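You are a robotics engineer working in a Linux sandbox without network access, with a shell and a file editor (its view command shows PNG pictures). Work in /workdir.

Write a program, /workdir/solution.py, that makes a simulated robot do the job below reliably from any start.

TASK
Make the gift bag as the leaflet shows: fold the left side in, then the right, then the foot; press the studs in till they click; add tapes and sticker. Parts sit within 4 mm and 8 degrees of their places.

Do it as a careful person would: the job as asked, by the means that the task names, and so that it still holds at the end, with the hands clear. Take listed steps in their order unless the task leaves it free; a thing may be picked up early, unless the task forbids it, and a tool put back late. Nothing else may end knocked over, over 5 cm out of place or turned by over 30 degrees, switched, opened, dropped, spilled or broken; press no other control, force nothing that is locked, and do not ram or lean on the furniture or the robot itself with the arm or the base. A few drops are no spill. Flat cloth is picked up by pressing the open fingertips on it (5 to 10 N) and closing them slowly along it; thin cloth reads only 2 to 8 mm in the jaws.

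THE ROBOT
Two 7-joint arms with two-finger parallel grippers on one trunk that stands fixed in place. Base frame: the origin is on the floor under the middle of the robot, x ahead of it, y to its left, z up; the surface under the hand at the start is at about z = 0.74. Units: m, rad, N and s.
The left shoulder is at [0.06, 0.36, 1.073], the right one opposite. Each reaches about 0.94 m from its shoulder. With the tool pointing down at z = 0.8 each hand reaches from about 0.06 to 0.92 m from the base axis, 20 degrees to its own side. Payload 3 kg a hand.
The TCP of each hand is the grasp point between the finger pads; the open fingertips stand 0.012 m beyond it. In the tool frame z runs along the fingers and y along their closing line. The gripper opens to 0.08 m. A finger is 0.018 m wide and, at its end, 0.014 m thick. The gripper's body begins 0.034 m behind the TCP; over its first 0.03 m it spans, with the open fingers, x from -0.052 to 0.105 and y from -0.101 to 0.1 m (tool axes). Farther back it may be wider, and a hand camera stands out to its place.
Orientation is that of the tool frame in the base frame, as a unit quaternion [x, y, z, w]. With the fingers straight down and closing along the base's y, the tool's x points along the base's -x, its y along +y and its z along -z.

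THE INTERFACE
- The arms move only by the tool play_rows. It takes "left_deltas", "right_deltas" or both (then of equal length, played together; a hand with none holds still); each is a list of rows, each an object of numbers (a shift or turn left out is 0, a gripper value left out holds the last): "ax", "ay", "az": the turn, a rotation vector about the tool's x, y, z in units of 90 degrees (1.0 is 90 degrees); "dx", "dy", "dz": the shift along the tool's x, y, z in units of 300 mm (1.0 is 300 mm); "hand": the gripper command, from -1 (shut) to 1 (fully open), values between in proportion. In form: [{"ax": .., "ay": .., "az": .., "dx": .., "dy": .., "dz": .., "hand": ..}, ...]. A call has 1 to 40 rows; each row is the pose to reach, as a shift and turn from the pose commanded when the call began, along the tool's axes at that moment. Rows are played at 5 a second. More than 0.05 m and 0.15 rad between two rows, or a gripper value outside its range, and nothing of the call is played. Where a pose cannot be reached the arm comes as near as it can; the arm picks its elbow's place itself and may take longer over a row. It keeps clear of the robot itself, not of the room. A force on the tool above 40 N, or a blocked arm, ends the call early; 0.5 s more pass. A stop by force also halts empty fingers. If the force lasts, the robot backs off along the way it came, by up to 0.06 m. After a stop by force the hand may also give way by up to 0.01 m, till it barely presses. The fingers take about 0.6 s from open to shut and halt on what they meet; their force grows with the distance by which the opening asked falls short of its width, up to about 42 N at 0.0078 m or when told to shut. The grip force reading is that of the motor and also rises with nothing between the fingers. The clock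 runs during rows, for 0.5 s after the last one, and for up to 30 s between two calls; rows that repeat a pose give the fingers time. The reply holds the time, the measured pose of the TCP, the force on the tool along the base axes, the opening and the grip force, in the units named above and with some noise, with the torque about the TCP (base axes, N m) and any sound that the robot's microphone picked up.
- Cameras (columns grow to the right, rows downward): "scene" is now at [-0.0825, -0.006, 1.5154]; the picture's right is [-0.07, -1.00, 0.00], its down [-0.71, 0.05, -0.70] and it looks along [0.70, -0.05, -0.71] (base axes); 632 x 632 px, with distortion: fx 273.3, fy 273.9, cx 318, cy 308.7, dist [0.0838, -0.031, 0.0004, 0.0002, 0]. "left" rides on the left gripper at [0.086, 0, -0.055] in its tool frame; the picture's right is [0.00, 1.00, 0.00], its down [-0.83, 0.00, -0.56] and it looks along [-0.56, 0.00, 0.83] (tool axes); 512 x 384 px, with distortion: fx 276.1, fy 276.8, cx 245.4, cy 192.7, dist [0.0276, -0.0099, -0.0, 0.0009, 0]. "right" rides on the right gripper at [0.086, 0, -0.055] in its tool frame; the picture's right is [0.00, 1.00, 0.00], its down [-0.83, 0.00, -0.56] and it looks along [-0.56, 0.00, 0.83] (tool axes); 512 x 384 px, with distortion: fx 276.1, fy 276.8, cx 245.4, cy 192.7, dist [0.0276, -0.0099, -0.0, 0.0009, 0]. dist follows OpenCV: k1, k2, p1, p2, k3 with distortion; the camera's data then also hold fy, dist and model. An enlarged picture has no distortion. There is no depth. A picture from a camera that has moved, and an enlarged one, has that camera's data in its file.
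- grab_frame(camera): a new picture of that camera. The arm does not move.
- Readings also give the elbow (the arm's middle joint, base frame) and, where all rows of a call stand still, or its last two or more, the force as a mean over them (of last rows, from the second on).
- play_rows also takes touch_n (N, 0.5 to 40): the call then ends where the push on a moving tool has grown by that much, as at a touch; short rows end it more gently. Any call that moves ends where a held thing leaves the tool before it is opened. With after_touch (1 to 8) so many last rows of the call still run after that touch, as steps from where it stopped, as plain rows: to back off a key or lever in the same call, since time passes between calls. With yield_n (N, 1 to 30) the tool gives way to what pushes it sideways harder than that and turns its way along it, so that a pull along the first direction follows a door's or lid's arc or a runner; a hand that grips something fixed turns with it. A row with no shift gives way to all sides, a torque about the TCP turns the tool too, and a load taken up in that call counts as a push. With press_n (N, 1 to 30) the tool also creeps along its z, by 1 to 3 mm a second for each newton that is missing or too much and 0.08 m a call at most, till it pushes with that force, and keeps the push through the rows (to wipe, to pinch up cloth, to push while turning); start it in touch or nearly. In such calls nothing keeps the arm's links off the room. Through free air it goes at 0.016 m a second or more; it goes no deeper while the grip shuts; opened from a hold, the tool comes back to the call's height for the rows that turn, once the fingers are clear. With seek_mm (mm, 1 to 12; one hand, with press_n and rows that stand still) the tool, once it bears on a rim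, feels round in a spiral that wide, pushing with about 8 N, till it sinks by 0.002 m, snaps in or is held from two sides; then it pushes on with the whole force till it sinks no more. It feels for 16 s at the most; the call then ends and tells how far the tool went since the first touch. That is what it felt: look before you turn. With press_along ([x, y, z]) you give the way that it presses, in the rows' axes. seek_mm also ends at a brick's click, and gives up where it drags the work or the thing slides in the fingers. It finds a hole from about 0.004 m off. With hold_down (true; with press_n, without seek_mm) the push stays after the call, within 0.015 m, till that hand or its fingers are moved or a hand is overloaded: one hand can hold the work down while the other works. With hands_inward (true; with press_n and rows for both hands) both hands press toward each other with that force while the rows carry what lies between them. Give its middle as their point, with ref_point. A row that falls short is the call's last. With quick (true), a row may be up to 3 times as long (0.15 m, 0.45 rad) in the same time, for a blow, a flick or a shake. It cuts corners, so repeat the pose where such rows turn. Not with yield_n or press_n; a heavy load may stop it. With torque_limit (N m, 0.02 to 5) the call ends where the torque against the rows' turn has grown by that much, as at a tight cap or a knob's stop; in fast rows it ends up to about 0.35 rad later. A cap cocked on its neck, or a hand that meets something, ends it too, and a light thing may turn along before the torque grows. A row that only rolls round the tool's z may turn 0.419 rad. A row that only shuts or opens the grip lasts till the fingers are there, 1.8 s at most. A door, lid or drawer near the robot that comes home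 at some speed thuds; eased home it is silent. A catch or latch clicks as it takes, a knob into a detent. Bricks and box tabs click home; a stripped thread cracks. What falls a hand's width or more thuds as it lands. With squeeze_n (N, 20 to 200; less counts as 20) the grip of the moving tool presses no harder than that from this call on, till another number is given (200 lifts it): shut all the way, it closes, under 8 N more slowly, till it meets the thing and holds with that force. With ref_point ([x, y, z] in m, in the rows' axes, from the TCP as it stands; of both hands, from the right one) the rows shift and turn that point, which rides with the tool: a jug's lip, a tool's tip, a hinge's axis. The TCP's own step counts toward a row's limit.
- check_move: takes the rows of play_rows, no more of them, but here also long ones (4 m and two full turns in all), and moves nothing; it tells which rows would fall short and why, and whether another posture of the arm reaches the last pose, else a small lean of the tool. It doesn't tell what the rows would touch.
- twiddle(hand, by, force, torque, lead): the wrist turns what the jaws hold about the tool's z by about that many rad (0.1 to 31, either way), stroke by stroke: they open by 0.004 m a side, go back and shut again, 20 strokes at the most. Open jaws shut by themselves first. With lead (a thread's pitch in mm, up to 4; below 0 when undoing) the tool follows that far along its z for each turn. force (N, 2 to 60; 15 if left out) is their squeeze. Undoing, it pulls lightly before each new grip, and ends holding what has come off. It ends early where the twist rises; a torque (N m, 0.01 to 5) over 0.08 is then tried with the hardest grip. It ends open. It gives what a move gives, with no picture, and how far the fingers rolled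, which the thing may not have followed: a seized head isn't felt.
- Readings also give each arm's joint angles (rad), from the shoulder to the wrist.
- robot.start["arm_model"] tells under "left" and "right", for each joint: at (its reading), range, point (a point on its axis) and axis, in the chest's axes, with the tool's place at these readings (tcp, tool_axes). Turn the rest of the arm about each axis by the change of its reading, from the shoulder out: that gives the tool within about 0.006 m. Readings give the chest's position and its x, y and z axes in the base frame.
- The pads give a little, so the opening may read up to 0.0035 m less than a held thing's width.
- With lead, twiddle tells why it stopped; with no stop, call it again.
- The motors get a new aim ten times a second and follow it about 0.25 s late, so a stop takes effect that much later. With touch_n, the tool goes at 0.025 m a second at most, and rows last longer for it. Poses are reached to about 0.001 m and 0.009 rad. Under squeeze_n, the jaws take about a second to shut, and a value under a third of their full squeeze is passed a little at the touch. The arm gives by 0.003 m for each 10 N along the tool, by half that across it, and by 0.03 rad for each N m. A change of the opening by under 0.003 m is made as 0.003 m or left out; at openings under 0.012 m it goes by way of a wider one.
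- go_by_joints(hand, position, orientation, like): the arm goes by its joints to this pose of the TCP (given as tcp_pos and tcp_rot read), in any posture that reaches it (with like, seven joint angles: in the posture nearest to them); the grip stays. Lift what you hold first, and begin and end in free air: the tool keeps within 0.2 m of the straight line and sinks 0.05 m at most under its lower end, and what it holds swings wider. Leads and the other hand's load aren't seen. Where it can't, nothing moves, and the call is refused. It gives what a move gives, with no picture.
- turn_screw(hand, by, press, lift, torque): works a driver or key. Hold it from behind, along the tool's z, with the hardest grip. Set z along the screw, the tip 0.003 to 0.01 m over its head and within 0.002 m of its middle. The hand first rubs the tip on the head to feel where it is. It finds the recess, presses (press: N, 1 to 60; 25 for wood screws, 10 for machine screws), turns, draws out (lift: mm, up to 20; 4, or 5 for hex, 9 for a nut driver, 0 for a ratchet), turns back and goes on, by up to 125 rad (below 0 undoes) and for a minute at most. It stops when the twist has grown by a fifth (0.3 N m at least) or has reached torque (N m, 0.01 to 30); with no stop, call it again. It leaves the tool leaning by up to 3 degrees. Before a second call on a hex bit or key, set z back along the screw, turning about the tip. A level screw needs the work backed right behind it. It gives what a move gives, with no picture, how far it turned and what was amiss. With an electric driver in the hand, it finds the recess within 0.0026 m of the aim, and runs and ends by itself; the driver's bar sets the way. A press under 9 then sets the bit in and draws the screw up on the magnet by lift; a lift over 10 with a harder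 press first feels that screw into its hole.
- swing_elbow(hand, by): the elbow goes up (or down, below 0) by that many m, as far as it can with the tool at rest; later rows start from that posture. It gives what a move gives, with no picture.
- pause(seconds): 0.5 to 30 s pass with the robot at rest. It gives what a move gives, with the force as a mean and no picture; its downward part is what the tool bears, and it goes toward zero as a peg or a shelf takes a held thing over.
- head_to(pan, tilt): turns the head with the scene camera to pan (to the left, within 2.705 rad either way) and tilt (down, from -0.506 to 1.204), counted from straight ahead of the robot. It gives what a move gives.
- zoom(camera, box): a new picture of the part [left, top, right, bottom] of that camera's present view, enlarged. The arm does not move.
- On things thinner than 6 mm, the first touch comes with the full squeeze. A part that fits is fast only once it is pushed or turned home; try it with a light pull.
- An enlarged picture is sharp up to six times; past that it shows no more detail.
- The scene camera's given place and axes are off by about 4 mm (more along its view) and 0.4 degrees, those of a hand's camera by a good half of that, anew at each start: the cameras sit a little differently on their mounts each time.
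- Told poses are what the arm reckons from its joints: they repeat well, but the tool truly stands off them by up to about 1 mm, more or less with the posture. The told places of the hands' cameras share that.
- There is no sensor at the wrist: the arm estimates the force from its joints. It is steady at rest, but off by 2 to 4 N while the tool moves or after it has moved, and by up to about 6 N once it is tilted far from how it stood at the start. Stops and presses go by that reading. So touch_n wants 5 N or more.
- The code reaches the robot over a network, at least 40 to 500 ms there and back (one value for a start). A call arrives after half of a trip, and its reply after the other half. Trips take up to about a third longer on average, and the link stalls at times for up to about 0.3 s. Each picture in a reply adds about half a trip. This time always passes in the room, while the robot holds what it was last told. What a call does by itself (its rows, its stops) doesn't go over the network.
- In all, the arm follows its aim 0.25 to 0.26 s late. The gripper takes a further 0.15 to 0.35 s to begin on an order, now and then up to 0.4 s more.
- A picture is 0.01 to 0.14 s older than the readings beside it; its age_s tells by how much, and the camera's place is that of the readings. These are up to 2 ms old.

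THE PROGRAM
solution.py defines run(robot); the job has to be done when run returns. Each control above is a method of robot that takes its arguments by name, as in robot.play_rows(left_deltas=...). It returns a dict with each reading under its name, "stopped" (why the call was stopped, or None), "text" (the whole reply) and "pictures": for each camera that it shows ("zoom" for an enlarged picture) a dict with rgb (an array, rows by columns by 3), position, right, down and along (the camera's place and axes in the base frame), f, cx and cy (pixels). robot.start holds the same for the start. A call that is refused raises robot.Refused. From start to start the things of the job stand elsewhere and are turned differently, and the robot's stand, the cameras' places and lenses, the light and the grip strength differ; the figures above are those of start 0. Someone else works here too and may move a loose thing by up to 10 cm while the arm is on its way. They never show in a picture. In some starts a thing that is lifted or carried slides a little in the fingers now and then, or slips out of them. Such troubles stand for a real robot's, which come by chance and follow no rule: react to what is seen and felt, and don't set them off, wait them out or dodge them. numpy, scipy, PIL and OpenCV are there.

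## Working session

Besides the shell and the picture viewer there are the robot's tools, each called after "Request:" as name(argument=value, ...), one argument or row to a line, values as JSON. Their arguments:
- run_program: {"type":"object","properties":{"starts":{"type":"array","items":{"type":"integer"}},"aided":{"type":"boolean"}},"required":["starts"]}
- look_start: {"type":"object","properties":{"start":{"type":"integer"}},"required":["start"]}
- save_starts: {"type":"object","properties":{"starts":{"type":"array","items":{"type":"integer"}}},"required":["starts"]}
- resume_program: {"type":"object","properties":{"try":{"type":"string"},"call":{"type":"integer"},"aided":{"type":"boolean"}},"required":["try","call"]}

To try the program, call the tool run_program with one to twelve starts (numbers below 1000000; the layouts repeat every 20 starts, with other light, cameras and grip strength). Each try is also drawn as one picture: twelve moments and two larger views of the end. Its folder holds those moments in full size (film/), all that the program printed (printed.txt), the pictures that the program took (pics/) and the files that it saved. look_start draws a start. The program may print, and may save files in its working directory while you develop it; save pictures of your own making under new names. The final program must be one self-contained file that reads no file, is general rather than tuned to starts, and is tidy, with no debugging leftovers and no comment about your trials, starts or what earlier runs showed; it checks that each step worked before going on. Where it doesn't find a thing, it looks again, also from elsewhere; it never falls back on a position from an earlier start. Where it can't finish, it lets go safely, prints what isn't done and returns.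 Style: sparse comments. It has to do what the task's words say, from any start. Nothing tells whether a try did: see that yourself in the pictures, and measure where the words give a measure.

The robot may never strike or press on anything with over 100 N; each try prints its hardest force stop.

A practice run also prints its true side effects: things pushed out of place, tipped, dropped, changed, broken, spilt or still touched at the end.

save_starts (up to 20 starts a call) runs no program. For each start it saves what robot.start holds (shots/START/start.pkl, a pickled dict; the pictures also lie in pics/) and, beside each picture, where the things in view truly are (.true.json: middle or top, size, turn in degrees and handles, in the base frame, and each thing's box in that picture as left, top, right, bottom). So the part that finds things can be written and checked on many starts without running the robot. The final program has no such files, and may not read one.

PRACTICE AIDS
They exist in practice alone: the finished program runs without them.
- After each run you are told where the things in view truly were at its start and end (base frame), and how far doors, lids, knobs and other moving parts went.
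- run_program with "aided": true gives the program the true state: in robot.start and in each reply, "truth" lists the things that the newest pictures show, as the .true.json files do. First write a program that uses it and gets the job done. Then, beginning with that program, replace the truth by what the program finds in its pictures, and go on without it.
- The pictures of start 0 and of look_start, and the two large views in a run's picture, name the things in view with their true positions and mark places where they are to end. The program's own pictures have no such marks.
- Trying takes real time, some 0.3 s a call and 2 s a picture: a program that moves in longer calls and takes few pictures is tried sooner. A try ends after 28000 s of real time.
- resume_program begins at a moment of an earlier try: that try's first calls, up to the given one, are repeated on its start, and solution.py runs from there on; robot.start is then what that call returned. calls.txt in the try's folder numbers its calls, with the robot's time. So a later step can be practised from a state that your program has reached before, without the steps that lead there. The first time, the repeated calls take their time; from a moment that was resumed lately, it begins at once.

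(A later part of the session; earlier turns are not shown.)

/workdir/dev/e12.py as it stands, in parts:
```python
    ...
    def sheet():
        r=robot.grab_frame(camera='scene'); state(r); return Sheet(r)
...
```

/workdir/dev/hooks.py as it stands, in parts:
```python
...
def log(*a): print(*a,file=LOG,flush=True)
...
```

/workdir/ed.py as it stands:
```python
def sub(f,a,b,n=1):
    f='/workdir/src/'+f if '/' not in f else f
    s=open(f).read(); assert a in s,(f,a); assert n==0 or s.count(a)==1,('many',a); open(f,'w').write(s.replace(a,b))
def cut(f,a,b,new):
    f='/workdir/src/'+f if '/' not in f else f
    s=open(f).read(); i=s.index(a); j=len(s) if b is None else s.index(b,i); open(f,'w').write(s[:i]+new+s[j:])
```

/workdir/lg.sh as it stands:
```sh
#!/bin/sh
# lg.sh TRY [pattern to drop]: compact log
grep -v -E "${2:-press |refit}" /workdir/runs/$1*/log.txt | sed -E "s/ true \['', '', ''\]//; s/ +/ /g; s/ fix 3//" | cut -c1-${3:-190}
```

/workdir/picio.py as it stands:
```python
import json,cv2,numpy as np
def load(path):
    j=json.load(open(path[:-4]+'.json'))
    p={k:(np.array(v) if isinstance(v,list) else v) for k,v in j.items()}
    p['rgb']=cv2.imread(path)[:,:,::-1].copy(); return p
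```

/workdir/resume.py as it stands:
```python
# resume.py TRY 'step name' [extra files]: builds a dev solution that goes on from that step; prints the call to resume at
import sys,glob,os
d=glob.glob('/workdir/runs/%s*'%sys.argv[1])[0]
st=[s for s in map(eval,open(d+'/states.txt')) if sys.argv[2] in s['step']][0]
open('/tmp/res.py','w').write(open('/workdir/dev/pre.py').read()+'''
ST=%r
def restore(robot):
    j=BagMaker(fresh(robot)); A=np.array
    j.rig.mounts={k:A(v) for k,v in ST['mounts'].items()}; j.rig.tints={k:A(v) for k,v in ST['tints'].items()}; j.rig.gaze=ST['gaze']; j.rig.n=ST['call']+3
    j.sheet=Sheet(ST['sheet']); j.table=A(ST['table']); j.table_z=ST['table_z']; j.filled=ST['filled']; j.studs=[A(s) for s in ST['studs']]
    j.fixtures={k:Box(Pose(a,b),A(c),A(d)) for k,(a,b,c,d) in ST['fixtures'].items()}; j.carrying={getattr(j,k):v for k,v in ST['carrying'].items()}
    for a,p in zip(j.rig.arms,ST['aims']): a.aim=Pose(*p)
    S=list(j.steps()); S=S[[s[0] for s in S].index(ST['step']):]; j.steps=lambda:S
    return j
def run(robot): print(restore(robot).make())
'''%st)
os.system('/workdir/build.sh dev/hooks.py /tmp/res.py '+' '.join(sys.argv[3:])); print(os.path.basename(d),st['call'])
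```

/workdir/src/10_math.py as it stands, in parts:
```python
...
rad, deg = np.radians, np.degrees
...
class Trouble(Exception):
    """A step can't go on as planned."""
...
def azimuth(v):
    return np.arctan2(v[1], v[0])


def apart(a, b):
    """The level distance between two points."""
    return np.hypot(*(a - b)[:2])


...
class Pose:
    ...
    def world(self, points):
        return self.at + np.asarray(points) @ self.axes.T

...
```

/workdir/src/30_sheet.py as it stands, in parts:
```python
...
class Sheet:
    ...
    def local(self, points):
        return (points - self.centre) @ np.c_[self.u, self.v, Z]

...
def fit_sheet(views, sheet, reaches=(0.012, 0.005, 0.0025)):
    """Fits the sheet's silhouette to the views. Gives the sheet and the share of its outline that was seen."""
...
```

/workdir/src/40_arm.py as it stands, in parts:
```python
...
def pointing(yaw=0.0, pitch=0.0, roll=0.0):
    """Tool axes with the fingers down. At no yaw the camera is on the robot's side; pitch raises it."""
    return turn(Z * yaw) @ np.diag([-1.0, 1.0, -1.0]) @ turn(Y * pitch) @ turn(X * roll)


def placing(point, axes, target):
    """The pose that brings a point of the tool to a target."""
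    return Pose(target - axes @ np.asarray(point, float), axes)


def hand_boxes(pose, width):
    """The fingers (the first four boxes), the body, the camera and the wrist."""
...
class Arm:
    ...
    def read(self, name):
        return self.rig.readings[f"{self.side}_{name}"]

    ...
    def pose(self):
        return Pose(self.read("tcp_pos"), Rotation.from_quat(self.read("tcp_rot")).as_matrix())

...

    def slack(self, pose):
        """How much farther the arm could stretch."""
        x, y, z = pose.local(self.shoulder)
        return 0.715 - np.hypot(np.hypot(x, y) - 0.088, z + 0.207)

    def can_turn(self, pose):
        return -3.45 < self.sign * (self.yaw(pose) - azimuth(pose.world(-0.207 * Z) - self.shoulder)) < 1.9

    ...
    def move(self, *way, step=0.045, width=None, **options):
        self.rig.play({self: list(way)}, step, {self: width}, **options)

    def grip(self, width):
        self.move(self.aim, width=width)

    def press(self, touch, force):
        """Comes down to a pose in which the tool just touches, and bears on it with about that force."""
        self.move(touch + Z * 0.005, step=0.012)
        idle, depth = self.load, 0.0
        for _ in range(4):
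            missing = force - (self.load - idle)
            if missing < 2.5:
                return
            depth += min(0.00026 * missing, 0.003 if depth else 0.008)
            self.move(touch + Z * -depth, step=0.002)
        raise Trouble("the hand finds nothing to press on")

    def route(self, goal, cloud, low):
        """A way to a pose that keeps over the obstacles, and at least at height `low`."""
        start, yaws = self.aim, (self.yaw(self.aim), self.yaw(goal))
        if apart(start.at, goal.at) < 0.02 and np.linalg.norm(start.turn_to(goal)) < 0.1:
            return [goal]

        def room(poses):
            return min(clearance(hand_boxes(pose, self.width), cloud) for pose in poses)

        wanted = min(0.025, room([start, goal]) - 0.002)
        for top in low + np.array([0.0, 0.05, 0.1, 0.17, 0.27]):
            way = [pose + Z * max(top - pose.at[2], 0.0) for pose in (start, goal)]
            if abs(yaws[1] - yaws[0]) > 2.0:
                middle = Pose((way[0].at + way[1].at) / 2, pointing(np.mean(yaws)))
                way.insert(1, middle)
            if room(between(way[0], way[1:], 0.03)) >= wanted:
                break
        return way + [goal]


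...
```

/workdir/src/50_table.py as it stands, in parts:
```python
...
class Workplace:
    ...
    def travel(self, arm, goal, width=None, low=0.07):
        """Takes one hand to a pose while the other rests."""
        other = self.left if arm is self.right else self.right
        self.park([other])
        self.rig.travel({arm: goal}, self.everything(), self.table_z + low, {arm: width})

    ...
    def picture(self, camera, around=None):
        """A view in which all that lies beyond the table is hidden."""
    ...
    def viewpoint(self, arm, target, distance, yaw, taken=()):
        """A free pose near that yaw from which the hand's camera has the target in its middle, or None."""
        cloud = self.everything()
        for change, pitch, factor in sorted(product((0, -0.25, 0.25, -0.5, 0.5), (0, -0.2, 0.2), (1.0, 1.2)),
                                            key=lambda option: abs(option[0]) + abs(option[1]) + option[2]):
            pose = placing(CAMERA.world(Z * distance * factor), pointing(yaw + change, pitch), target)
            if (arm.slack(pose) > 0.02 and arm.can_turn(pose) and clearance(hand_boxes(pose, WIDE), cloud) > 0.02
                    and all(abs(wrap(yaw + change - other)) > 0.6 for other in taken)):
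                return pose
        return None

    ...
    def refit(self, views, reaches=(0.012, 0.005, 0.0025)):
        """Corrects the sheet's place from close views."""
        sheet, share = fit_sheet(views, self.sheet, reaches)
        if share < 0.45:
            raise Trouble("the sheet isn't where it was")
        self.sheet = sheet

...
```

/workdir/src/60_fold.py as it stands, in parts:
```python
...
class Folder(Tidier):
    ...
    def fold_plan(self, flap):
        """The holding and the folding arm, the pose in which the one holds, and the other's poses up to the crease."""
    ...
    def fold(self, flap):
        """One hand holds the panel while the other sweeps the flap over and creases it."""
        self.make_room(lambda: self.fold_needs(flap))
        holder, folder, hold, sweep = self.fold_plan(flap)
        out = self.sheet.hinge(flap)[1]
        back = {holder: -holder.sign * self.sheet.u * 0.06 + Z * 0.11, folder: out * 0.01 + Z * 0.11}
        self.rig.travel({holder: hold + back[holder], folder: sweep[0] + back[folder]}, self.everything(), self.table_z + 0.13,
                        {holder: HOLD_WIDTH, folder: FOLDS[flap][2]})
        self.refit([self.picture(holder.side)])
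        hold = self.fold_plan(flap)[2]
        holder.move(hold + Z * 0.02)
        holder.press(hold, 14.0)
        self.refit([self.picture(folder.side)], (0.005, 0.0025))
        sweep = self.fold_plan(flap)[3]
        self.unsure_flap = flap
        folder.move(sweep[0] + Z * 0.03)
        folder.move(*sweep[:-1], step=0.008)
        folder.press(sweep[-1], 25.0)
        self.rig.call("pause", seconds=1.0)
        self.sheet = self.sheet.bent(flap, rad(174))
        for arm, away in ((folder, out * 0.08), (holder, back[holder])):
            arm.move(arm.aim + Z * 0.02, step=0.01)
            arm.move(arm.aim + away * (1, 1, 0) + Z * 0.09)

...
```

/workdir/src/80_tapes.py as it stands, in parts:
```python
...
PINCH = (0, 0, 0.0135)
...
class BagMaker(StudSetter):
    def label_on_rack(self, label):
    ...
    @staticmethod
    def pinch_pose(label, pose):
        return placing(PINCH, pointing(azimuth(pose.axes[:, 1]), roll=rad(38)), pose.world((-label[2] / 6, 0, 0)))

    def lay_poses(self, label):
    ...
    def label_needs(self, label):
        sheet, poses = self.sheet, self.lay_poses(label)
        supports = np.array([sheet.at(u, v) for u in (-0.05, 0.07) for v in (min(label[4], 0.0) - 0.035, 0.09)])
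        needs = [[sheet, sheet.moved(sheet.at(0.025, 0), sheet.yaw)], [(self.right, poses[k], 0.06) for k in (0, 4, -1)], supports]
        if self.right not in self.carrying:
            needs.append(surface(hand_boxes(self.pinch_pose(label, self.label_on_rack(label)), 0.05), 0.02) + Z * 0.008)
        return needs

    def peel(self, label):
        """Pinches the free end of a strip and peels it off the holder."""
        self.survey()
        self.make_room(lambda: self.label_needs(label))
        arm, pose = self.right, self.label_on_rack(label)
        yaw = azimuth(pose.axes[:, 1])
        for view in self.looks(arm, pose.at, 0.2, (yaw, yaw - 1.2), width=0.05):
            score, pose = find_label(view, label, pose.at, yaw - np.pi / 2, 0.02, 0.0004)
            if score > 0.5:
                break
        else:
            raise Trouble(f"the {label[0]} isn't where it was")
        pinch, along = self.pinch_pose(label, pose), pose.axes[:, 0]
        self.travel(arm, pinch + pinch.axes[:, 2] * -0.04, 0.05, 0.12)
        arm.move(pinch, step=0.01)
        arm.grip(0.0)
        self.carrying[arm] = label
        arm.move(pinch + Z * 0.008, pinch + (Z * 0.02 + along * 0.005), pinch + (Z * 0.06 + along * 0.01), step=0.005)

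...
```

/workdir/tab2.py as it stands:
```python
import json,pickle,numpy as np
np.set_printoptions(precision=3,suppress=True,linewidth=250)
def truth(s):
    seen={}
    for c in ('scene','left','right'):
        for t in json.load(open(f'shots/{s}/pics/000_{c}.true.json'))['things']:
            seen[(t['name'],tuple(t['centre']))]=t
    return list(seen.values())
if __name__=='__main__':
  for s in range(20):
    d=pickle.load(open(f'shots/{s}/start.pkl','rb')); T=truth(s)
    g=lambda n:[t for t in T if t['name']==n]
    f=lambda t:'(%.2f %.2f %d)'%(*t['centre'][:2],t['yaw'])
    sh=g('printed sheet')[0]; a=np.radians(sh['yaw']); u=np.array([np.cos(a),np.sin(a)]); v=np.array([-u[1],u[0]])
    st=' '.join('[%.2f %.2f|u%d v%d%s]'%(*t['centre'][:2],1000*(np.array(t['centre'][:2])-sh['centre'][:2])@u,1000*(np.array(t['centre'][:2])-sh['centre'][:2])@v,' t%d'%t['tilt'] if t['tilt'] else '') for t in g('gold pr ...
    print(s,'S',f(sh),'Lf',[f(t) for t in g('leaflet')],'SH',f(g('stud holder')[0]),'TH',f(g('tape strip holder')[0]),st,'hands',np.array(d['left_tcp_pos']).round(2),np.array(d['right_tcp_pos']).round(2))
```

View /workdir/start0/pics/000_scene.png

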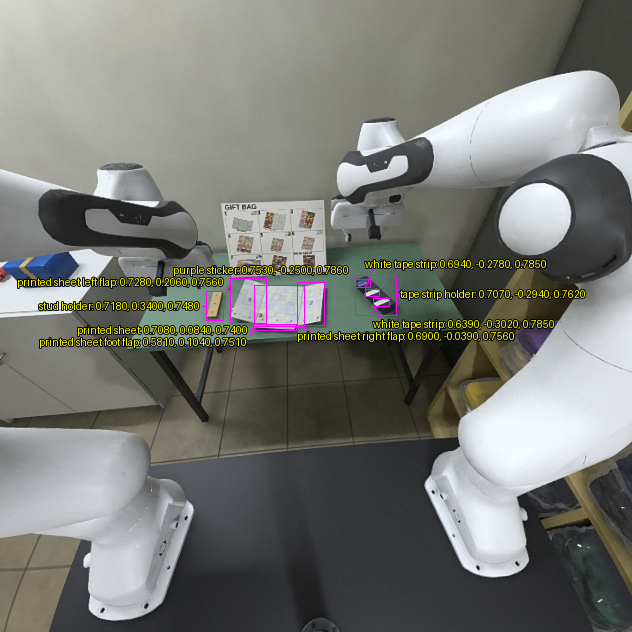

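```bash
cd /workdir && grep -h "press " runs/031_start64/log.txt runs/037_start4*/log.txt | cut -c1-100; for s in 40 42 43 46; do echo == $s; ./lg.sh 037_start$s | head -30 | cut -c1-170; done; python3 tab2.py 2>/dev/null | head -30
```

```text
  44    82  press right want 14 load 11.9 depth 4.8 sunk 0.4
  51    95  press left want 25 load 24.8 depth 9.9 sunk 0.1
  67   121  press left want 14 load 11.8 depth 4.6 sunk -0.1
  74   135  press right want 25 load 24.4 depth 10.5 sunk -0.3
  91   164  press right want 14 load 14.8 depth 6.1 sunk -0.1
  97   175  press left want 25 load 24.3 depth 7.5 sunk -0.9
  82   140  press right want 14 load 13.8 depth 6.8 sunk -0.1
 106   179  press left want 14 load 15.0 depth 5.2 sunk -0.7
  42    84  press left want 15 load 13.6 depth 4.9 sunk -0.2
  32    61  press right want 14 load 15.4 depth 4.4 sunk 0.1
  48    91  press right want 14 load 15.2 depth 3.6 sunk 0.1
  54   102  press left want 25 load 29.5 depth 8.2 sunk 0.4
  69   127  press left want 15 load 16.4 depth 5.4 sunk -0.2
  78   144  press left want 14 load 15.9 depth 3.6 sunk -0.3
  84   155  press right want 25 load 29.2 depth 8.0 sunk -0.6
  98   180  press right want 14 load 16.7 depth 4.4 sunk -0.3
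 104   189  press left want 25 load 29.5 depth 7.3 sunk -0.7
  67   116  press right want 15 load 14.3 depth 4.9 sunk -0.8
  78   133  press right want 14 load 12.5 depth 4.6 sunk -0.3
  85   146  press left want 25 load 28.9 depth 10.4 sunk 0.4
 101   168  press right want 15 load 13.4 depth 5.7 sunk -0.3
 113   186  press left want 14 load 17.5 depth 4.4 sunk -0.1
 120   198  press right want 25 load 28.2 depth 9.6 sunk -0.7
 136   222  press right want 14 load 12.0 depth 3.6 sunk -0.9
 142   231  press left want 25 load 26.9 depth 7.6 sunk -0.8
== 40
 0 0 >attempt finding the sheet
 5 5 survey S(0.710 0.092 -99) err [1.9 7.8 0. ] -0.2 ang [21. 15. 30.] studs [[647, 167], [819, 311]]
 19 31 calibrate S(0.707 0.084 -99) err [-1. -0.1 -0.5] -0.0 ang [20. 20. 32.] true ['19.7', '19.7', '32.0'] mounts {'left': [-0.54, 1.25, -0.0, 2.68, 2.13, 0.17], 'right
 19 31 >attempt folding the left side
 22 37 survey S(0.707 0.084 -99) err [-1.4 -0.5 -0.5] -0.1 ang [20. 20. 32.] studs [[645, 159], [813, 302]]
 22 37 free_shift [-50. 0. 0.] cost 0.050 room -0.021
 22 37 free_shift [0. 0. 0.] cost 0.000 room 0.057
 26 47 examine at [644.5 160.2 750.2] tilt 3 az 152 misfit 0.50 [6, 19] err [-0.4 0.1 0.2] true tilt 0 others [(0, 0.5), (180, 0.5), (170, 0.5)]
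 26 47 grasp_plan yaw 0 pitch 0 room 0.009
 32 56 pick w 0.0126
 37 65 set_aside [640. 420. 748.9] pitch 3
 40 68 survey S(0.707 0.084 -99) err [-1.4 -0.4 -0.5] -0.1 ang [20. 20. 32.] studs [[639, 419], [813, 302]]
 40 68 free_shift [0. 0. 0.] cost 0.000 room 0.057
 47 84 survey S(0.719 0.074 -91) err [-0.4 -0.4 -0.5] -0.2 ang [20. 19. 32.] studs [[639, 419], [688, 265], [813, 302]]
 47 84 >fold 0
 47 84 free_shift [ 0. -80. 0.] cost 0.080 room 0.014
 55 98 >recover 
 59 104 survey S(0.719 0.074 -91) err [-0.8 -0.1 -0.5] -0.2 ang [20. 19. 32.] studs [[639, 419], [688, 265], [813, 302]]
 61 104 survey S(0.719 0.074 -91) err [-0.8 -0. -0.5] -0.2 ang [20. 20. 32.] studs [[638, 419], [688, 265], [814, 302]]
 61 104 >fold 0
 61 104 free_shift [ 0. -80. 0.] cost 0.080 room 0.013
 69 120 >recover 
 73 126 survey S(0.720 0.074 -91) err [-0.4 -0.4 -0.6] -0.2 ang [20. 20. 32.] studs [[638, 419], [688, 265], [814, 302]]
 75 126 survey S(0.720 0.074 -91) err [-0.4 -0.5 -0.6] -0.2 ang [20. 20. 32.] studs [[638, 419], [688, 265], [813, 302]]
 75 126 >fold 0
 75 126 free_shift [ 0. -80. 0.] cost 0.080 room 0.013
 90 154 >recover 
 95 161 survey S(0.721 0.074 -91) err [-0.4 0.2 -0.6] -0.2 ang [176. 19. 32.] studs [[639, 419], [688, 265], [813, 302]]
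 97 161 survey S(0.720 0.074 -91) err [-0.7 -0. -0.6] -0.2 ang [173. 19. 32.] studs [[639, 419], [688, 265], [814, 302]]
 97 161 >attempt folding the right side
== 42
 0 0 >attempt finding the sheet
 4 5 survey S(0.435 -0.120 -109) err [ 8.3 -10.4 0. ] -0.4 ang [16. 16. 27.] true ['', '19.5', ''] studs [[532, -74], [501, 133], [448, -104]]
 18 34 calibrate S(0.427 -0.110 -109) err [-0.4 0. -0.1] 0.1 ang [20. 20. 32.] true ['19.5', '19.5', '32.0'] mounts {'left': [2.35, 0.39, -1.16, -1.94, -3.62, 2.38], 'rig
 18 34 >attempt folding the left side
 20 38 survey S(0.426 -0.110 -109) err [-0.9 -0. -0.1] 0.1 ang [20. 20. 33.] true ['', '19.5', ''] studs [[521, -65], [490, 140], [439, -95]]
 20 38 free_shift [-40. 0. 0.] cost 0.040 room -0.003
 20 38 free_shift [0. 0. 0.] cost 0.000 room 0.025
 24 48 examine at [438.9 -93. 750.1] tilt 4 az 144 misfit 0.58 [9, 15] err [-0. -0.1 0.1] true tilt 0 others [(180, 0.5), (0, 0.6), (180, 0.6)]
 24 48 grasp_plan yaw 0 pitch 0 room 0.031
 30 58 pick w 0.0123
 35 68 set_aside [440. 260. 749.3] pitch 3
 37 71 survey S(0.426 -0.110 -109) err [-0.9 -0. -0.1] 0.1 ang [21. 20. 33.] true ['', '19.5', ''] studs [[439, 258], [521, -65], [490, 140]]
 41 80 examine at [520.8 -63.3 750.6] tilt 6 az -177 misfit 0.54 [8, 16] err [ 0. -0.3 0.6] true tilt 0 others [(180, 0.5), (10, 0.5), (0, 0.6)]
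 41 80 grasp_plan yaw 45 pitch 0 room 0.006
 47 92 pick w 0.0126
 52 101 set_aside [520. 260. 749.3] pitch 5
 54 104 survey S(0.426 -0.110 -109) err [-0.9 0.1 -0.1] 0.1 ang [21. 20. 33.] true ['', '19.5', ''] studs [[439, 259], [490, 140], [518, 259]]
 54 104 free_shift [0. 0. 0.] cost 0.000 room 0.025
 ! 55 ['right hand out of reach, approached as far as the arm can: row 10 (row 10: joint 2, 4 at its end (1 is at the shoulder); short by 0.031 m and 0.0 rad)'] None
 ! 56 ['right hand out of reach, approached as far as the arm can: row 2 (row 2: joint 2, 4 at its end (1 is at the shoulder); short by 0.012 m and 0.0 rad)'] None
 56 112 >recover 
 59 119 survey S(0.426 -0.110 -109) err [-0.7 -0. -0.1] 0.1 ang [21. 20. 33.] true ['', '19.5', ''] studs [[439, 259], [490, 140], [518, 259]]
 60 119 survey S(0.426 -0.110 -109) err [-0.9 -0. -0.1] 0.1 ang [21. 20. 33.] true ['', '19.5', ''] studs [[439, 258], [490, 140], [518, 259]]
 60 119 free_shift [-40. 0. 0.] cost 0.040 room -0.003
 60 119 free_shift [0. 0. 0.] cost 0.000 room 0.024
 60 119 free_shift [0. 0. 0.] cost 0.000 room 0.024
 ! 61 ['right hand out of reach, approached as far as the arm can: row 10 (row 10: joint 2, 4 at its end (1 is at the shoulder); short by 0.031 m and 0.0 rad)'] None
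 ! 62 ['right hand out of reach, approached as far as the arm can: row 2 (row 2: joint 2, 4 at its end (1 is at the shoulder); short by 0.012 m and 0.0 rad)'] None
 62 128 >recover 
 65 135 survey S(0.426 -0.110 -109) err [-0.9 -0. -0.1] 0.1 ang [21. 20. 33.] true ['', '19.5', ''] studs [[439, 258], [490, 140], [518, 259]]
== 43
 0 0 >attempt finding the sheet
 4 5 survey S(0.487 0.015 -110) err [-3.1 0.4 -0. ] -0.9 ang [21. 21. 33.] studs [[360, 357], [315, 262], [326, 165]]
 18 33 calibrate S(0.489 0.016 -109) err [-0.6 0.6 -0.1] -0.4 ang [20. 20. 32.] true ['19.7', '19.7', '32.0'] mounts {'left': [0.87, 1.49, 0.12, -2.45, -1.44, 0.86], 'rig
 18 33 >attempt folding the left side
 20 39 survey S(0.489 0.015 -109) err [-1. 0.3 -0.1] -0.5 ang [20. 20. 32.] studs [[359, 356], [326, 163], [315, 260]]
 20 39 free_shift [-50. 40. 0.] cost 0.064 room -0.010
 20 39 free_shift [-120. 70. 0.] cost 0.139 room -0.008
 20 39 free_shift [-30. -10. -0.] cost 0.268 room -0.010
 20 39 free_shift [-50. 40. 0.] cost 0.064 room -0.010
 20 39 free_shift [-50. 40. 0.] cost 0.064 room -0.010
 20 39 free_shift [-30. -10. -0.] cost 0.268 room -0.010
 20 39 free_shift [-50. 40. 0.] cost 0.108 room -0.010
 24 51 examine at [327.1 164.9 749.8] tilt 3 az 142 misfit 0.50 [5, 8] err [ 0.2 -0.2 0.8] true tilt 0 others [(0, 0.5), (180, 0.5), (170, 0.5)]
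 24 51 grasp_plan yaw 0 pitch 0 room 0.029
 30 60 pick w 0.0125
 35 69 set_aside [420. 360. 749.3] pitch 2
 37 72 survey S(0.489 0.015 -109) err [-1. 0.3 -0.1] -0.5 ang [20. 20. 32.] studs [[359, 356], [314, 261], [417, 359]]
 37 72 free_shift [-50. 40. 0.] cost 0.106 room -0.010
 37 72 free_shift [-50. 40. 0.] cost 0.064 room -0.010
 37 72 >drag [-50. 40. 0.]
 46 91 survey S(0.440 0.055 -109) err [-0.5 0.1 -0.1] 0.3 ang [19. 19. 32.] studs [[359, 356], [315, 261], [417, 359]]
 46 91 free_shift [ 0. -10. 0.] cost 0.050 room 0.018
 53 106 survey S(0.414 0.087 -90) err [-0.2 -0.5 -0.1] 0.2 ang [19. 20. 32.] true ['18.5', '', ''] studs [[359, 356], [417, 359], [314, 263]]
 53 106 >fold 0
 ! 54 ['left hand out of reach, approached as far as the arm can: row 9 (row 9: joint 2, 4 at its end (1 is at the shoulder); short by 0.034 m and 0.0 rad)'] None
 ! 55 ['left hand out of reach, approached as far as the arm can: row 2 (row 2: joint 4 at its end (1 is at the shoulder); short by 0.024 m and 0.0 rad)'] None
 55 115 >recover 
 60 122 survey S(0.414 0.086 -90) err [-0.3 -0.6 -0.1] 0.1 ang [19. 20. 32.] true ['18.5', '', ''] studs [[359, 357], [417, 359], [314, 263]]
 62 122 survey S(0.414 0.087 -90) err [-0.2 -0.5 -0.1] 0.2 ang [18. 20. 33.] true ['18.5', '', ''] studs [[359, 356], [417, 359], [314, 263]]
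 62 122 >fold 0
== 46
 0 0 >attempt finding the sheet
 4 4 survey S(0.453 -0.036 -65) err [-3.9 0.3 -0. ] -0.5 ang [20. 20. 33.] studs [[415, 186], [590, 280], [423, -43]]
 18 28 calibrate S(0.457 -0.036 -64) err [-0.4 0. 0.2] -0.4 ang [20. 19. 32.] true ['19.7', '19.7', '32.0'] mounts {'left': [2.11, -0.76, 3.98, 2.23, -0.1, -4.98], 'right
 18 28 >attempt folding the left side
 20 33 survey S(0.456 -0.036 -64) err [-0.7 0. 0.2] -0.4 ang [20. 19. 33.] studs [[417, 185], [425, -44], [592, 280]]
 20 33 free_shift [0. 0. 0.] cost 0.000 room 0.025
 20 33 free_shift [-30. 40. 0.] cost 0.067 room -0.001
 24 42 examine at [425.1 -42.8 750.5] tilt 3 az 110 misfit 0.50 [7, 20] err [0.2 0.1 0.5] true tilt 0 others [(0, 0.5), (180, 0.5), (170, 0.5)]
 24 42 grasp_plan yaw 0 pitch 0 room 0.029
 30 50 pick w 0.0122
 35 59 set_aside [420. 320. 749.6] pitch 1
 37 62 survey S(0.456 -0.036 -64) err [-0.6 -0. 0.2] -0.4 ang [20. 20. 33.] studs [[417, 185], [419, 318], [593, 280]]
 37 62 free_shift [ 0. -10. 0.] cost 0.010 room 0.021
 43 77 survey S(0.487 0.006 -89) err [-0. 0.3 0.2] -0.2 ang [19. 21. 33.] studs [[417, 185], [419, 318], [592, 280]]
 43 77 >fold 0
 47 85 examine at [416.4 186.9 750.1] tilt 2 az 87 misfit 0.59 [6, 26] err [-0.6 -0.2 1.1] true tilt 0 others [(180, 0.5), (0, 0.6), (180, 0.6)]
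 47 85 grasp_plan yaw -90 pitch -12 room 0.007
 53 92 pick w 0.0122
 58 101 set_aside [480. 320. 749.6] pitch -10
 62 105 survey S(0.487 0.006 -89) err [0.1 0.3 0.2] -0.2 ang [19. 21. 33.] studs [[419, 318], [593, 280], [481, 318]]
 62 105 free_shift [ 0. -50. 0.] cost 0.050 room 0.008
 62 105 free_shift [ 0. -50. 0.] cost 0.050 room 0.008
 62 105 >drag [ 0. -50. 0.]
 72 123 survey S(0.488 -0.040 -89) err [-0.1 0.7 0.1] -0.4 ang [19. 20. 32.] studs [[419, 317], [592, 280], [481, 318]]
 72 123 free_shift [0. 0. 0.] cost 0.000 room 0.022
 93 155 survey S(0.489 -0.040 -89) err [-0.6 0.6 0.1] -0.4 ang [173. 20. 32.] studs [[418, 318], [592, 280], [481, 318]]
 93 155 >attempt folding the right side
 95 155 survey S(0.489 -0.040 -89) err [-0.6 0.6 0.1] -0.4 ang [173. 20. 32.] studs [[419, 318], [592, 280], [481, 318]]
 95 155 >fold 1
 95 155 free_shift [ 0. 30. 0.] cost 0.030 room 0.004
0 S (0.71 0.08 -99) Lf [] SH (0.72 0.34 -90) TH (0.71 -0.29 -66) [0.69 0.27|u-176 v-47] [0.81 0.30|u-233 v71] [0.65 0.16|u-65 v-74] hands [0.49 0.31 1.05] [ 0.63 -0.2   1.08]
1 S (0.48 -0.09 -92) Lf ['(0.72 -0.07 -90)'] SH (0.47 0.19 -90) TH (0.52 -0.38 -90) [0.47 -0.03|u-59 v-15] hands [0.64 0.19 0.98] [ 0.5  -0.32  1.04]
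2 S (0.43 -0.11 -109) Lf ['(0.69 -0.10 -92)'] SH (0.42 0.19 -90) TH (0.41 -0.45 -74) [0.49 0.14|u-258 v-22] [0.44 -0.09|u-19 v5] [0.52 -0.06|u-75 v73] hands [0.48 0.07 1.02] [ 0.51 -0.42  1.08]
3 S (0.49 0.01 -109) Lf ['(0.74 0.01 -90)'] SH (0.47 0.29 -90) TH (0.43 -0.20 -102) [0.32 0.26|u-176 v-245] [0.36 0.36|u-281 v-234] [0.33 0.17|u-88 v-202] hands [0.61 0.31 1.  ] [ 0.54 -0.19  1.03]
4 S (0.56 0.04 -88) Lf ['(0.83 -0.00 -90)'] SH (0.57 0.29 -90) TH (0.51 -0.35 -120) [0.48 0.32|u-274 v-68] [0.64 0.35|u-305 v91] [0.66 0.23|u-187 v105] hands [0.47 0.23 1.06] [ 0.61 -0.13  1.03]
5 S (0.41 0.03 -110) Lf ['(0.68 0.12 -92)'] SH (0.42 0.29 -90) TH (0.41 -0.34 -121)  hands [0.6  0.26 0.98] [ 0.65 -0.18  1.03]
6 S (0.46 -0.04 -64) Lf ['(0.73 -0.04 -89)'] SH (0.47 0.24 -90) TH (0.53 -0.39 -124) [0.59 0.28|u-227 v262] [0.42 -0.04|u-7 v-31] hands [0.63 0.24 1.05] [ 0.52 -0.27  1.02]
7 S (0.40 0.01 -73) Lf ['(0.68 0.01 -90)'] SH (0.42 0.29 -90) TH (0.47 -0.26 -95)  hands [0.6  0.34 1.03] [ 0.68 -0.15  1.04]
8 S (0.71 0.03 85) Lf [] SH (0.72 0.24 -90) TH (0.67 -0.38 -129) [0.77 0.33|u304 v-25] [0.83 0.28|u266 v-93] [0.84 0.24|u226 v-102] hands [0.54 0.23 1.07] [ 0.63 -0.19  0.99]
9 S (0.41 -0.03 -89) Lf ['(0.68 0.04 -86)'] SH (0.42 0.29 -90) TH (0.50 -0.35 -104) [0.46 -0.02|u-7 v44] [0.46 0.03|u-55 v45] [0.33 0.32|u-347 v-77] hands [0.55 0.18 1.  ] [ 0.6  -0.26  0.97]
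10 S (0.39 0.00 -97) Lf ['(0.68 0.04 -91)'] SH (0.42 0.29 -90) TH (0.43 -0.33 -98) [0.48 0.33|u-339 v48] hands [0.51 0.29 0.99] [ 0.57 -0.24  1.01]
11 S (0.47 -0.10 -102) Lf ['(0.72 0.02 -90)'] SH (0.47 0.24 -90) TH (0.41 -0.40 -84) [0.59 0.29|u-407 v44] [0.58 0.21|u-325 v50] [0.34 0.10|u-168 v-159] hands [0.59 0.26 1.01] [ 0.54 -0.35  1.07]
12 S (0.52 -0.02 -78) Lf ['(0.78 0.00 -89)'] SH (0.52 0.24 -90) TH (0.46 -0.39 -58) [0.42 0.16|u-190 v-55] [0.58 -0.01|u3 v67] [0.47 0.28|u-303 v17] hands [0.59 0.27 1.03] [ 0.54 -0.2   1.08]
13 S (0.43 -0.10 -98) Lf ['(0.73 -0.13 -91)'] SH (0.45 0.20 -126) TH (0.47 -0.44 -126) [0.59 -0.09|u-30 v162] [0.59 -0.13|u11 v162] hands [0.58 0.13 1.02] [ 0.46 -0.3   1.  ]
14 S (0.64 0.01 -91) Lf ['(0.93 -0.01 -92)'] SH (0.67 0.29 -90) TH (0.62 -0.33 -95) [0.73 0.14|u-131 v97 t19] [0.53 0.27|u-260 v-111] [0.58 0.28|u-265 v-58] hands [0.55 0.33 0.99] [ 0.54 -0.16  1.01]
15 S (0.39 0.08 -95) Lf ['(0.65 0.04 -86)'] SH (0.42 0.29 -90) TH (0.39 -0.28 -56) [0.39 0.35|u-273 v-25] [0.44 0.12|u-49 v46] [0.53 0.31|u-241 v111] hands [0.45 0.39 1.04] [ 0.54 -0.11  0.99]
16 S (0.39 -0.03 -93) Lf ['(0.68 -0.01 -91)'] SH (0.42 0.24 -90) TH (0.40 -0.27 -89) [0.52 0.24|u-267 v116] [0.56 -0.03|u-4 v160] hands [0.49 0.19 1.05] [ 0.51 -0.21  1.07]
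17 S (0.40 -0.14 76) Lf ['(0.67 -0.03 -88)'] SH (0.42 0.19 -90) TH (0.53 -0.44 -104) [0.51 0.17|u332 v-33] [0.43 0.23|u372 v65] [0.36 0.27|u390 v134] hands [0.54 0.1  0.98] [ 0.45 -0.31  0.99]
18 S (0.51 0.01 -90) Lf ['(0.74 -0.03 -88)'] SH (0.47 0.24 -90) TH (0.53 -0.32 -93) [0.32 0.22|u-218 v-189] [0.53 0.30|u-297 v20] [0.55 0.07|u-64 v39] hands [0.56 0.21 1.01] [ 0.57 -0.19  1.05]
19 S (0.52 -0.19 -81) Lf ['(0.78 -0.13 -91)'] SH (0.52 0.19 -90) TH (0.60 -0.44 -66) [0.52 -0.11|u-71 v10 t180] [0.58 0.01|u-181 v86] hands [0.6  0.04 0.99] [ 0.46 -0.45  0.98]
```

```bash
cd /workdir && cat > /tmp/e.py <<'EOF'
from ed import *
cut('40_arm.py','    def slack(self, pose):','    def can_turn','''    def span(self, pose):
        x, y, z = pose.local(self.shoulder)
        return np.hypot(np.hypot(x, y) - 0.088, z + 0.207)

    def slack(self, pose):
        """How far the wrist is from the limits of its reach; from the near one, also with the hand lifted."""
        return min(0.715 - self.span(pose), self.span(pose) - 0.185, self.span(pose + Z * 0.1) - 0.185)

''')
cut('40_arm.py','        idle, depth = self.load, 0.0\n        for _ in range(4):','    def route','''        idle, depth = self.load, 0.0
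        while self.load - idle < force - 2.0:
            if depth > 0.018:
                raise Trouble("the hand finds nothing to press on")
            depth += max(0.0002 * (force - max(self.load - idle, 0.0)), 0.0008)
            self.move(touch + Z * -depth, step=0.002)

''')
sub('50_table.py','(0, -0.2, 0.2), (1.0, 1.2))','(0, -0.2, 0.2, -0.4), (1.0, 1.2))')
sub('60_fold.py','''        self.refit([self.picture(holder.side)])
        hold = self.fold_plan(flap)[2]
        holder.move(hold + Z * 0.02)
        holder.press(hold, 14.0)
        self.refit([self.picture(folder.side)], (0.005, 0.0025))
        sweep = self.fold_plan(flap)[3]
''','''        self.refit([self.picture(arm.side) for arm in (holder, folder)])
        _, _, hold, sweep = self.fold_plan(flap)
        holder.move(hold + Z * 0.02)
        holder.press(hold, 14.0)
        held, share = fit_sheet([self.picture(folder.side)], self.sheet, (0.005, 0.0025))
        if share < 0.45 or apart(held.centre, self.sheet.centre) > 0.005:
            raise Trouble("the sheet has moved")
''')
sub('80_tapes.py','''        return placing(PINCH, pointing(azimuth(pose.axes[:, 1]), roll=rad(38)), pose.world((-label[2] / 6, 0, 0)))
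''','''        """Poses and openings in which the lower finger lifts the free end round its joint, without sliding on the glue."""
        tab, axes = label[2] / 3, pointing(azimuth(pose.axes[:, 1]), roll=rad(38))
        pinch = placing(PINCH, axes, pose.world((-tab / 2, 0, 0)))
        steps = [(pinch + axes[:, 2] * tab * (1 - np.cos(a)), 2 * tab * np.sin(a)) for a in rad([52, 44, 36, 28, 20, 0])]
        return [(steps[0][0], 0.05)] + steps
''')
sub('80_tapes.py','def pinch_pose(label, pose)','def pinch_steps(label, pose)')
sub('80_tapes.py','hand_boxes(self.pinch_pose(label, self.label_on_rack(label)), 0.05), 0.02)','hand_boxes(*self.pinch_steps(label, self.label_on_rack(label))[0]), 0.02)')
sub('80_tapes.py','''        pinch, along = self.pinch_pose(label, pose), pose.axes[:, 0]
        self.travel(arm, pinch + pinch.axes[:, 2] * -0.04, 0.05, 0.12)
        arm.move(pinch, step=0.01)
        arm.grip(0.0)
''','''        steps, along = self.pinch_steps(label, pose), pose.axes[:, 0]
        pinch = steps[-1][0]
        self.travel(arm, pinch + pinch.axes[:, 2] * -0.04, 0.05, 0.12)
        for goal, width in steps:
            arm.move(goal, step=0.01, width=width)
''')
EOF
./py.sh /tmp/e.py
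cat > /tmp/f.py <<'EOF'
_mv=Arm.move
def mv(self,*a,**k):
    try: return _mv(self,*a,**k)
    finally:
        if VERB[0]: log('      mv',self.rig.n,self.side,(self.pose.at*1e3).round(1),'w %.4f'%self.width,np.round(self.read('contact_force'),1))
Arm.move=mv
VERB=[0]
def verbose(cls,name):
    f=getattr(cls,name)
    def g(self,*a,**k):
        VERB[0]+=1
        try: return f(self,*a,**k)
        finally: VERB[0]-=1
    setattr(cls,name,g)
EOF
cp /tmp/f.py dev/verb.py; echo "verbose(BagMaker,'peel')" > /tmp/g.py
python3 resume.py 037_start46 'taking the first tape' dev/verb.py /tmp/g.py
```

```text
1613 solution.py
037_start46 212
```

Request:
resume_program(
  try="037_start46",
  call=212,
  aided=true,
)

```text
start 46: the program ran to its end; ended at 499 s after 87 calls; force stops 0; side effects: none; picture: runs/039_start46/film.png
truly, at the start (base frame, m): printed sheet middle [0.457, -0.036, 0.74], turned -64.0 degrees; white tape strip middle [0.488, -0.333, 0.785], turned -124.0 degrees; white tape strip middle [0.538, -0.367, 0.785], turned -124.0 degrees; purple sticker middle [0.592, -0.402, 0.786], turned -124.0 degrees; gold press stud middle [0.417, 0.187, 0.747], turned -106.0 degrees; gold press stud middle [0.593, 0.283, 0.747], turned -99.0 degrees; gold press stud middle [0.425, -0.043, 0.748], turned -37.0 degrees; leaflet middle [0.73, -0.039, 0.873], turned -89.0 degrees; printed sheet right flap middle [0.512, -0.147, 0.756], turned to 19.7 degrees (shut 180.0, open 0.0); tape strip holder middle [0.531, -0.386, 0.762], turned -124.0 degrees; stud holder middle [0.468, 0.24, 0.748], turned -90.0 degrees; printed sheet left flap middle [0.404, 0.075, 0.756], turned to 19.7 degrees (shut 180.0, open 0.0); printed sheet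 foot flap middle [0.342, -0.092, 0.751], turned to 32.0 degrees (shut 180.0, open 0.0)
truly, at the end (base frame, m): printed sheet middle [0.494, -0.06, 0.74], turned -98.0 degrees; white tape strip middle [0.571, -0.08, 0.744], turned -98.0 degrees; white tape strip middle [0.459, -0.055, 0.744], turned -96.0 degrees; purple sticker middle [0.517, -0.062, 0.744], turned -98.0 degrees; gold press stud middle [0.414, 0.007, 0.749], turned -24.0 degrees; gold press stud middle [0.398, -0.102, 0.749], turned -107.0 degrees; gold press stud middle [0.406, -0.047, 0.749], turned -45.0 degrees; tape strip holder middle [0.531, -0.386, 0.762], turned -125.0 degrees; stud holder middle [0.468, 0.24, 0.748], turned -90.0 degrees
truly, parts that move: printed sheet right flap turns from 180 (shut) to 0 (open) degrees: 19.7 at the start, 19.4 to 180.3 on the way, 179.7 at the end; printed sheet left flap turns from 180 (shut) to 0 (open) degrees: 19.7 at the start, 18.3 to 180.3 on the way, 179.6 at the end; printed sheet foot flap turns from 180 (shut) to 0 (open) degrees: 32 at the start, 32 to 180.3 on the way, 179.6 at the end
['the second tape lies 9 mm and 1 degrees off']
```

```bash
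cd /workdir && ./lg.sh 039_start46
```

```text
 215 0 >attempt taking the first tape
 218 338 survey S(0.497 -0.008 -89) err [ 2.6 -0.3 0.2] 0.3 ang [180. 180. 167.] studs []
 218 338 free_shift [0. 0. 0.] cost 0.000 room 0.028
 mv 222 right [ 546.2 -354.7 789.4] w 0.0503 [1.6 0.2 1.6]
 mv 223 right [ 546.2 -354.7 789.4] w 0.0314 [1.3 0. 1.5]
 mv 224 right [ 546.2 -353.8 791.4] w 0.0274 [0.4 0. 1. ]
 mv 225 right [ 547.4 -352.8 792.5] w 0.0234 [1. 0. 0.7]
 mv 226 right [ 548.5 -351.8 793.8] w 0.0182 [ 0.5 -0.1 0.6]
 mv 227 right [ 548.6 -351.9 794.9] w 0.0133 [ 0.4 -0.9 1.1]
 mv 228 right [ 548.5 -350.8 795.9] w 0.0004 [ 0.5 -0.5 1. ]
 mv 229 right [ 542.9 -358.8 855.9] w 0.0004 [ 1.1 -1.2 0.9]
 229 356 peel w 0.0004
 229 356 >attempt laying the first tape
 229 356 free_shift [0. 0. 0.] cost 0.000 room 0.028
 238 373 >attempt smoothing the first tape
 240 375 label_error seen [ 0.5 -36. ] 0.0 true [(array([ -0., -36., 4.]), 1.0)]
 243 387 >attempt taking the second tape
 245 391 survey S(0.497 -0.022 -90) err [2.1 0.1 0.3] -0.5 ang [180. 180. 167.] studs []
 245 391 free_shift [0. 0. 0.] cost 0.000 room 0.027
 mv 249 right [ 497.1 -321.5 789.9] w 0.0502 [ 0.4 -0.3 0.8]
 mv 250 right [ 496.7 -321.3 790. ] w 0.0312 [ 0.1 -0.5 0.7]
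 mv 251 right [ 498. -320.2 791.1] w 0.0281 [ 0. -1. 0.5]
 mv 252 right [ 498.7 -319.2 792.4] w 0.0232 [ 1.5 -0.7 0.2]
 mv 253 right [ 498.7 -318.4 794. ] w 0.0192 [ 0.6 -0.8 1.1]
 mv 254 right [ 498.8 -318.3 795.1] w 0.0141 [ 1. -0.8 0.9]
 mv 255 right [ 499.8 -317.4 796. ] w 0.0002 [ 0.7 -0.2 1.3]
 mv 256 right [ 493.6 -326.4 855.5] w 0.0002 [ 1.3 -0.1 -0.4]
 256 410 peel w 0.0002
 256 410 >attempt laying the second tape
 256 410 free_shift [0. 0. 0.] cost 0.000 room 0.027
 265 426 >attempt smoothing the second tape
 267 429 label_error seen [ 9.1 78.6] 1.4 true [(array([ 8.5, 79.8, 4. ]), 0.0)]
 270 441 >attempt taking the sticker
 273 447 survey S(0.497 -0.036 -94) err [2.1 0.2 0.3] 0.3 ang [180. 180. 166.] studs []
 273 447 free_shift [0. 0. 0.] cost 0.000 room 0.023
 mv 277 right [ 600.7 -390.7 790.7] w 0.0496 [ 0.5 -0.7 0.5]
 mv 278 right [ 599.9 -390.8 790.9] w 0.0276 [ 0.5 -0.4 0.5]
 mv 279 right [ 600.9 -389.7 791.8] w 0.0245 [1. 0.7 0.6]
 mv 280 right [ 601.2 -389. 793.5] w 0.0205 [1.7 0.9 1.4]
 mv 281 right [ 601.3 -388. 794.7] w 0.0165 [2. 1.1 1.4]
 mv 282 right [ 602.2 -388.2 795.5] w 0.0116 [1.6 1. 1.7]
 mv 283 right [ 602.3 -386.9 795.5] w 0.0000 [1.6 1. 0.8]
 mv 284 right [ 596.8 -395.1 856.1] w 0.0000 [ 1.4 -0.9 1.1]
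 284 466 peel w 0.0000
 284 466 >attempt laying the sticker
 284 466 free_shift [0. 0. 0.] cost 0.000 room 0.023
 293 481 >attempt smoothing the sticker
 295 483 label_error seen [-1.1 23.4] 1.7 true [(array([-1.2, 23.1, 4. ]), 0.0)]
 298 495 >attempt parking
```

View /workdir/runs/039_start46/film.png

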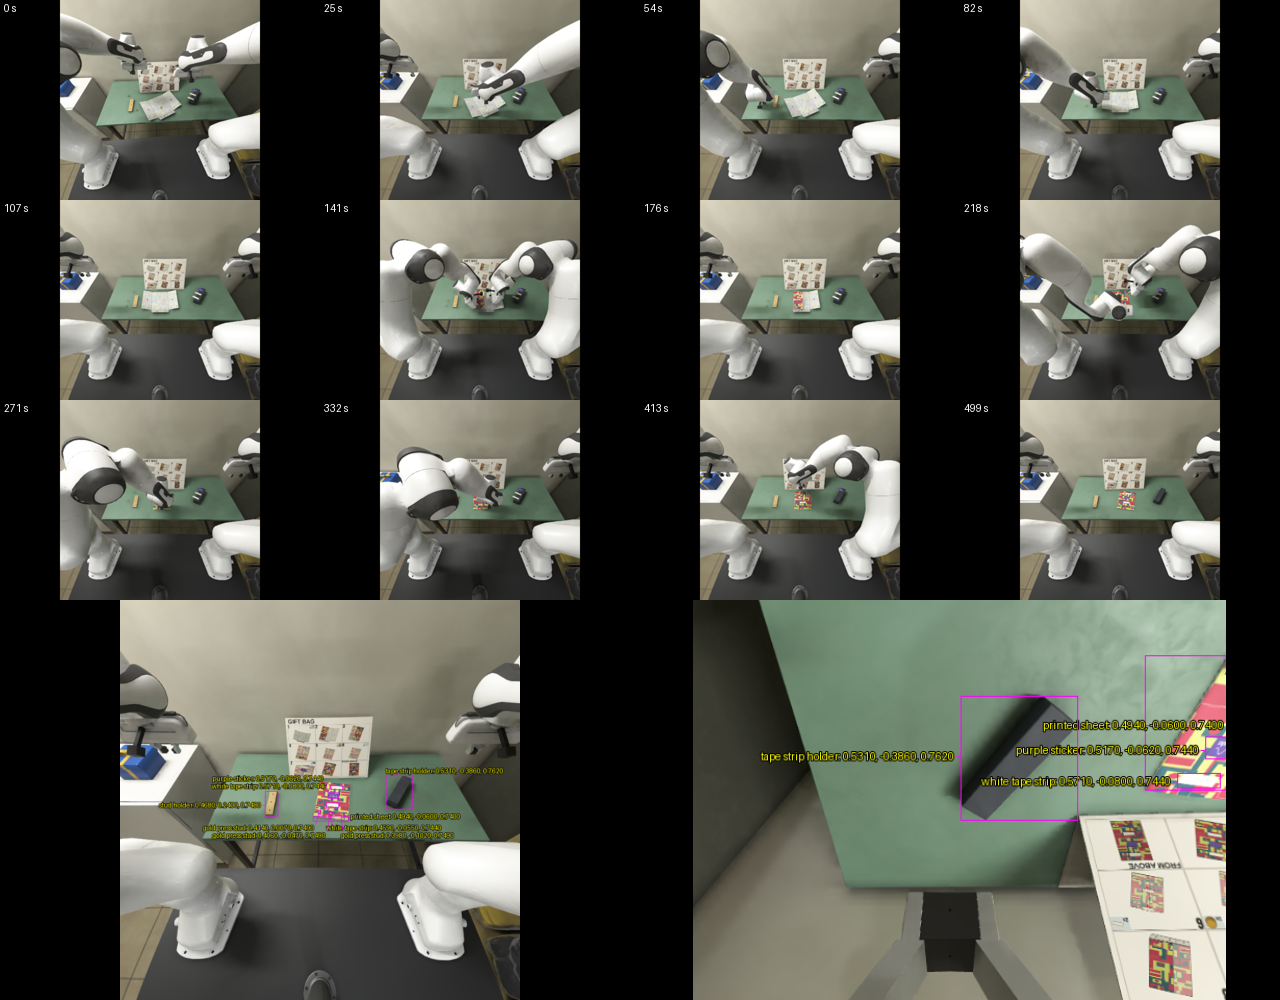

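```bash
cd /workdir && ls runs/039_start46/pics | grep png | tr '\n' ' '; sed -n 215,300p runs/039_start46/calls.txt | cut -c1-110 | head -60; cat devlib.py mont.py
```

```text
249_left.png 250_right.png 251_scene.png 254_zoom.png 256_right.png 268_right.png 278_right.png 284_zoom.png 286_right.png 298_right.png 307_right.png 314_zoom.png 316_right.png 328_right.png 337_right.png 215 332.0 s grab_frame
216 336.0 s play_rows
217 337.9 s go_by_joints
218 338.0 s zoom
219 341.6 s play_rows
220 341.7 s grab_frame
221 343.8 s play_rows
222 345.4 s play_rows
223 346.6 s play_rows
224 347.9 s play_rows
225 349.2 s play_rows
226 350.5 s play_rows
227 351.8 s play_rows
228 353.1 s play_rows
229 356.5 s play_rows
230 359.2 s play_rows
231 359.2 s grab_frame
232 360.3 s play_rows
233 363.7 s play_rows
234 366.1 s play_rows
235 367.5 s play_rows
236 369.6 s play_rows
237 370.9 s play_rows
238 372.8 s play_rows
239 374.8 s play_rows
240 374.9 s grab_frame
241 377.4 s play_rows
242 386.0 s play_rows
243 387.0 s play_rows
244 390.6 s play_rows
245 390.7 s zoom
246 394.9 s play_rows
247 395.0 s grab_frame
248 397.1 s play_rows
249 398.8 s play_rows
250 400.4 s play_rows
251 401.6 s play_rows
252 403.0 s play_rows
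253 404.3 s play_rows
254 405.6 s play_rows
255 406.9 s play_rows
256 410.3 s play_rows
257 412.9 s play_rows
258 413.0 s grab_frame
259 414.1 s play_rows
260 417.5 s play_rows
261 419.9 s play_rows
262 421.3 s play_rows
263 422.8 s play_rows
264 424.6 s play_rows
265 426.5 s play_rows
266 428.7 s play_rows
267 428.8 s grab_frame
268 431.7 s play_rows
269 440.3 s play_rows
270 441.3 s play_rows
271 444.9 s play_rows
272 446.7 s go_by_joints
273 446.8 s zoom
274 450.9 s play_rows
import glob,json,re,sys,time
src=''.join(open(f).read() for f in sorted(glob.glob('/workdir/src/*.py')))
exec(compile(src,'src','exec'))
from picio import load
from mont import mont
np.set_printoptions(precision=4,suppress=True,linewidth=220)
from tab2 import truth
def tsheet(s):
    t=[t for t in truth(s%20) if t['name']=='printed sheet'][0]
    return Sheet([*t['centre'][:2],0.741,rad(t['yaw']),*rad([19.6,19.6,32])])
def V(f,cam=None,mount=np.zeros(6),**k):
    cam=cam or f.split('_')[-1][:-4]
    return View(load(f),'scene' if cam=='zoom' else cam,mount,**k)
def canvas(view,s=2): return cv2.resize(view.rgb.astype(np.uint8)[:,:,::-1],None,fx=s,fy=s,interpolation=cv2.INTER_CUBIC)
def poly(im,view,pts,col=(255,0,255),hull=True):
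    s=im.shape[1]/view.rgb.shape[1]; q=np.round(((view.project(pts)+.5)*s-.5)*8).astype(np.int32)
    cv2.polylines(im,[cv2.convexHull(q) if hull else q],True,col,1,cv2.LINE_AA,3)
def draw(view,sheet,reach=0.0025,s=2):
    im=canvas(view,s)
    for f in sheet.faces(): poly(im,view,f)
    for p in sheet.outline(view,reach)[3]: cv2.circle(im,tuple(np.round(((p+.5)*s-.5)*8).astype(int).tolist()),6*s,(0,0,255),-1,cv2.LINE_AA,3)
    return im
import sys,cv2,numpy as np
def mont(files,out,cols=2,w=None):
    ims=[cv2.imread(f) if isinstance(f,str) else f for f in files]
    if w: ims=[cv2.resize(i,(w,int(i.shape[0]*w/i.shape[1])),interpolation=cv2.INTER_AREA if w<i.shape[1] else cv2.INTER_CUBIC) for i in ims]
    H=max(i.shape[0] for i in ims);W=max(i.shape[1] for i in ims)
    rows=(len(ims)+cols-1)//cols
    o=np.zeros((rows*H,cols*W,3),np.uint8)
    for k,i in enumerate(ims):
        o[k//cols*H:k//cols*H+i.shape[0],k%cols*W:k%cols*W+i.shape[1]]=i
    cv2.imwrite(out,o)
if __name__=='__main__':
    mont(sys.argv[4:],sys.argv[1],int(sys.argv[2]),int(sys.argv[3]) or None)
```

```bash
cd /workdir/runs/039_start46/pics && python3 /workdir/mont.py /tmp/a.png 3 512 256_right.png 268_right.png 278_right.png 286_right.png 298_right.png 307_right.png
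```

```text
(no output)
```

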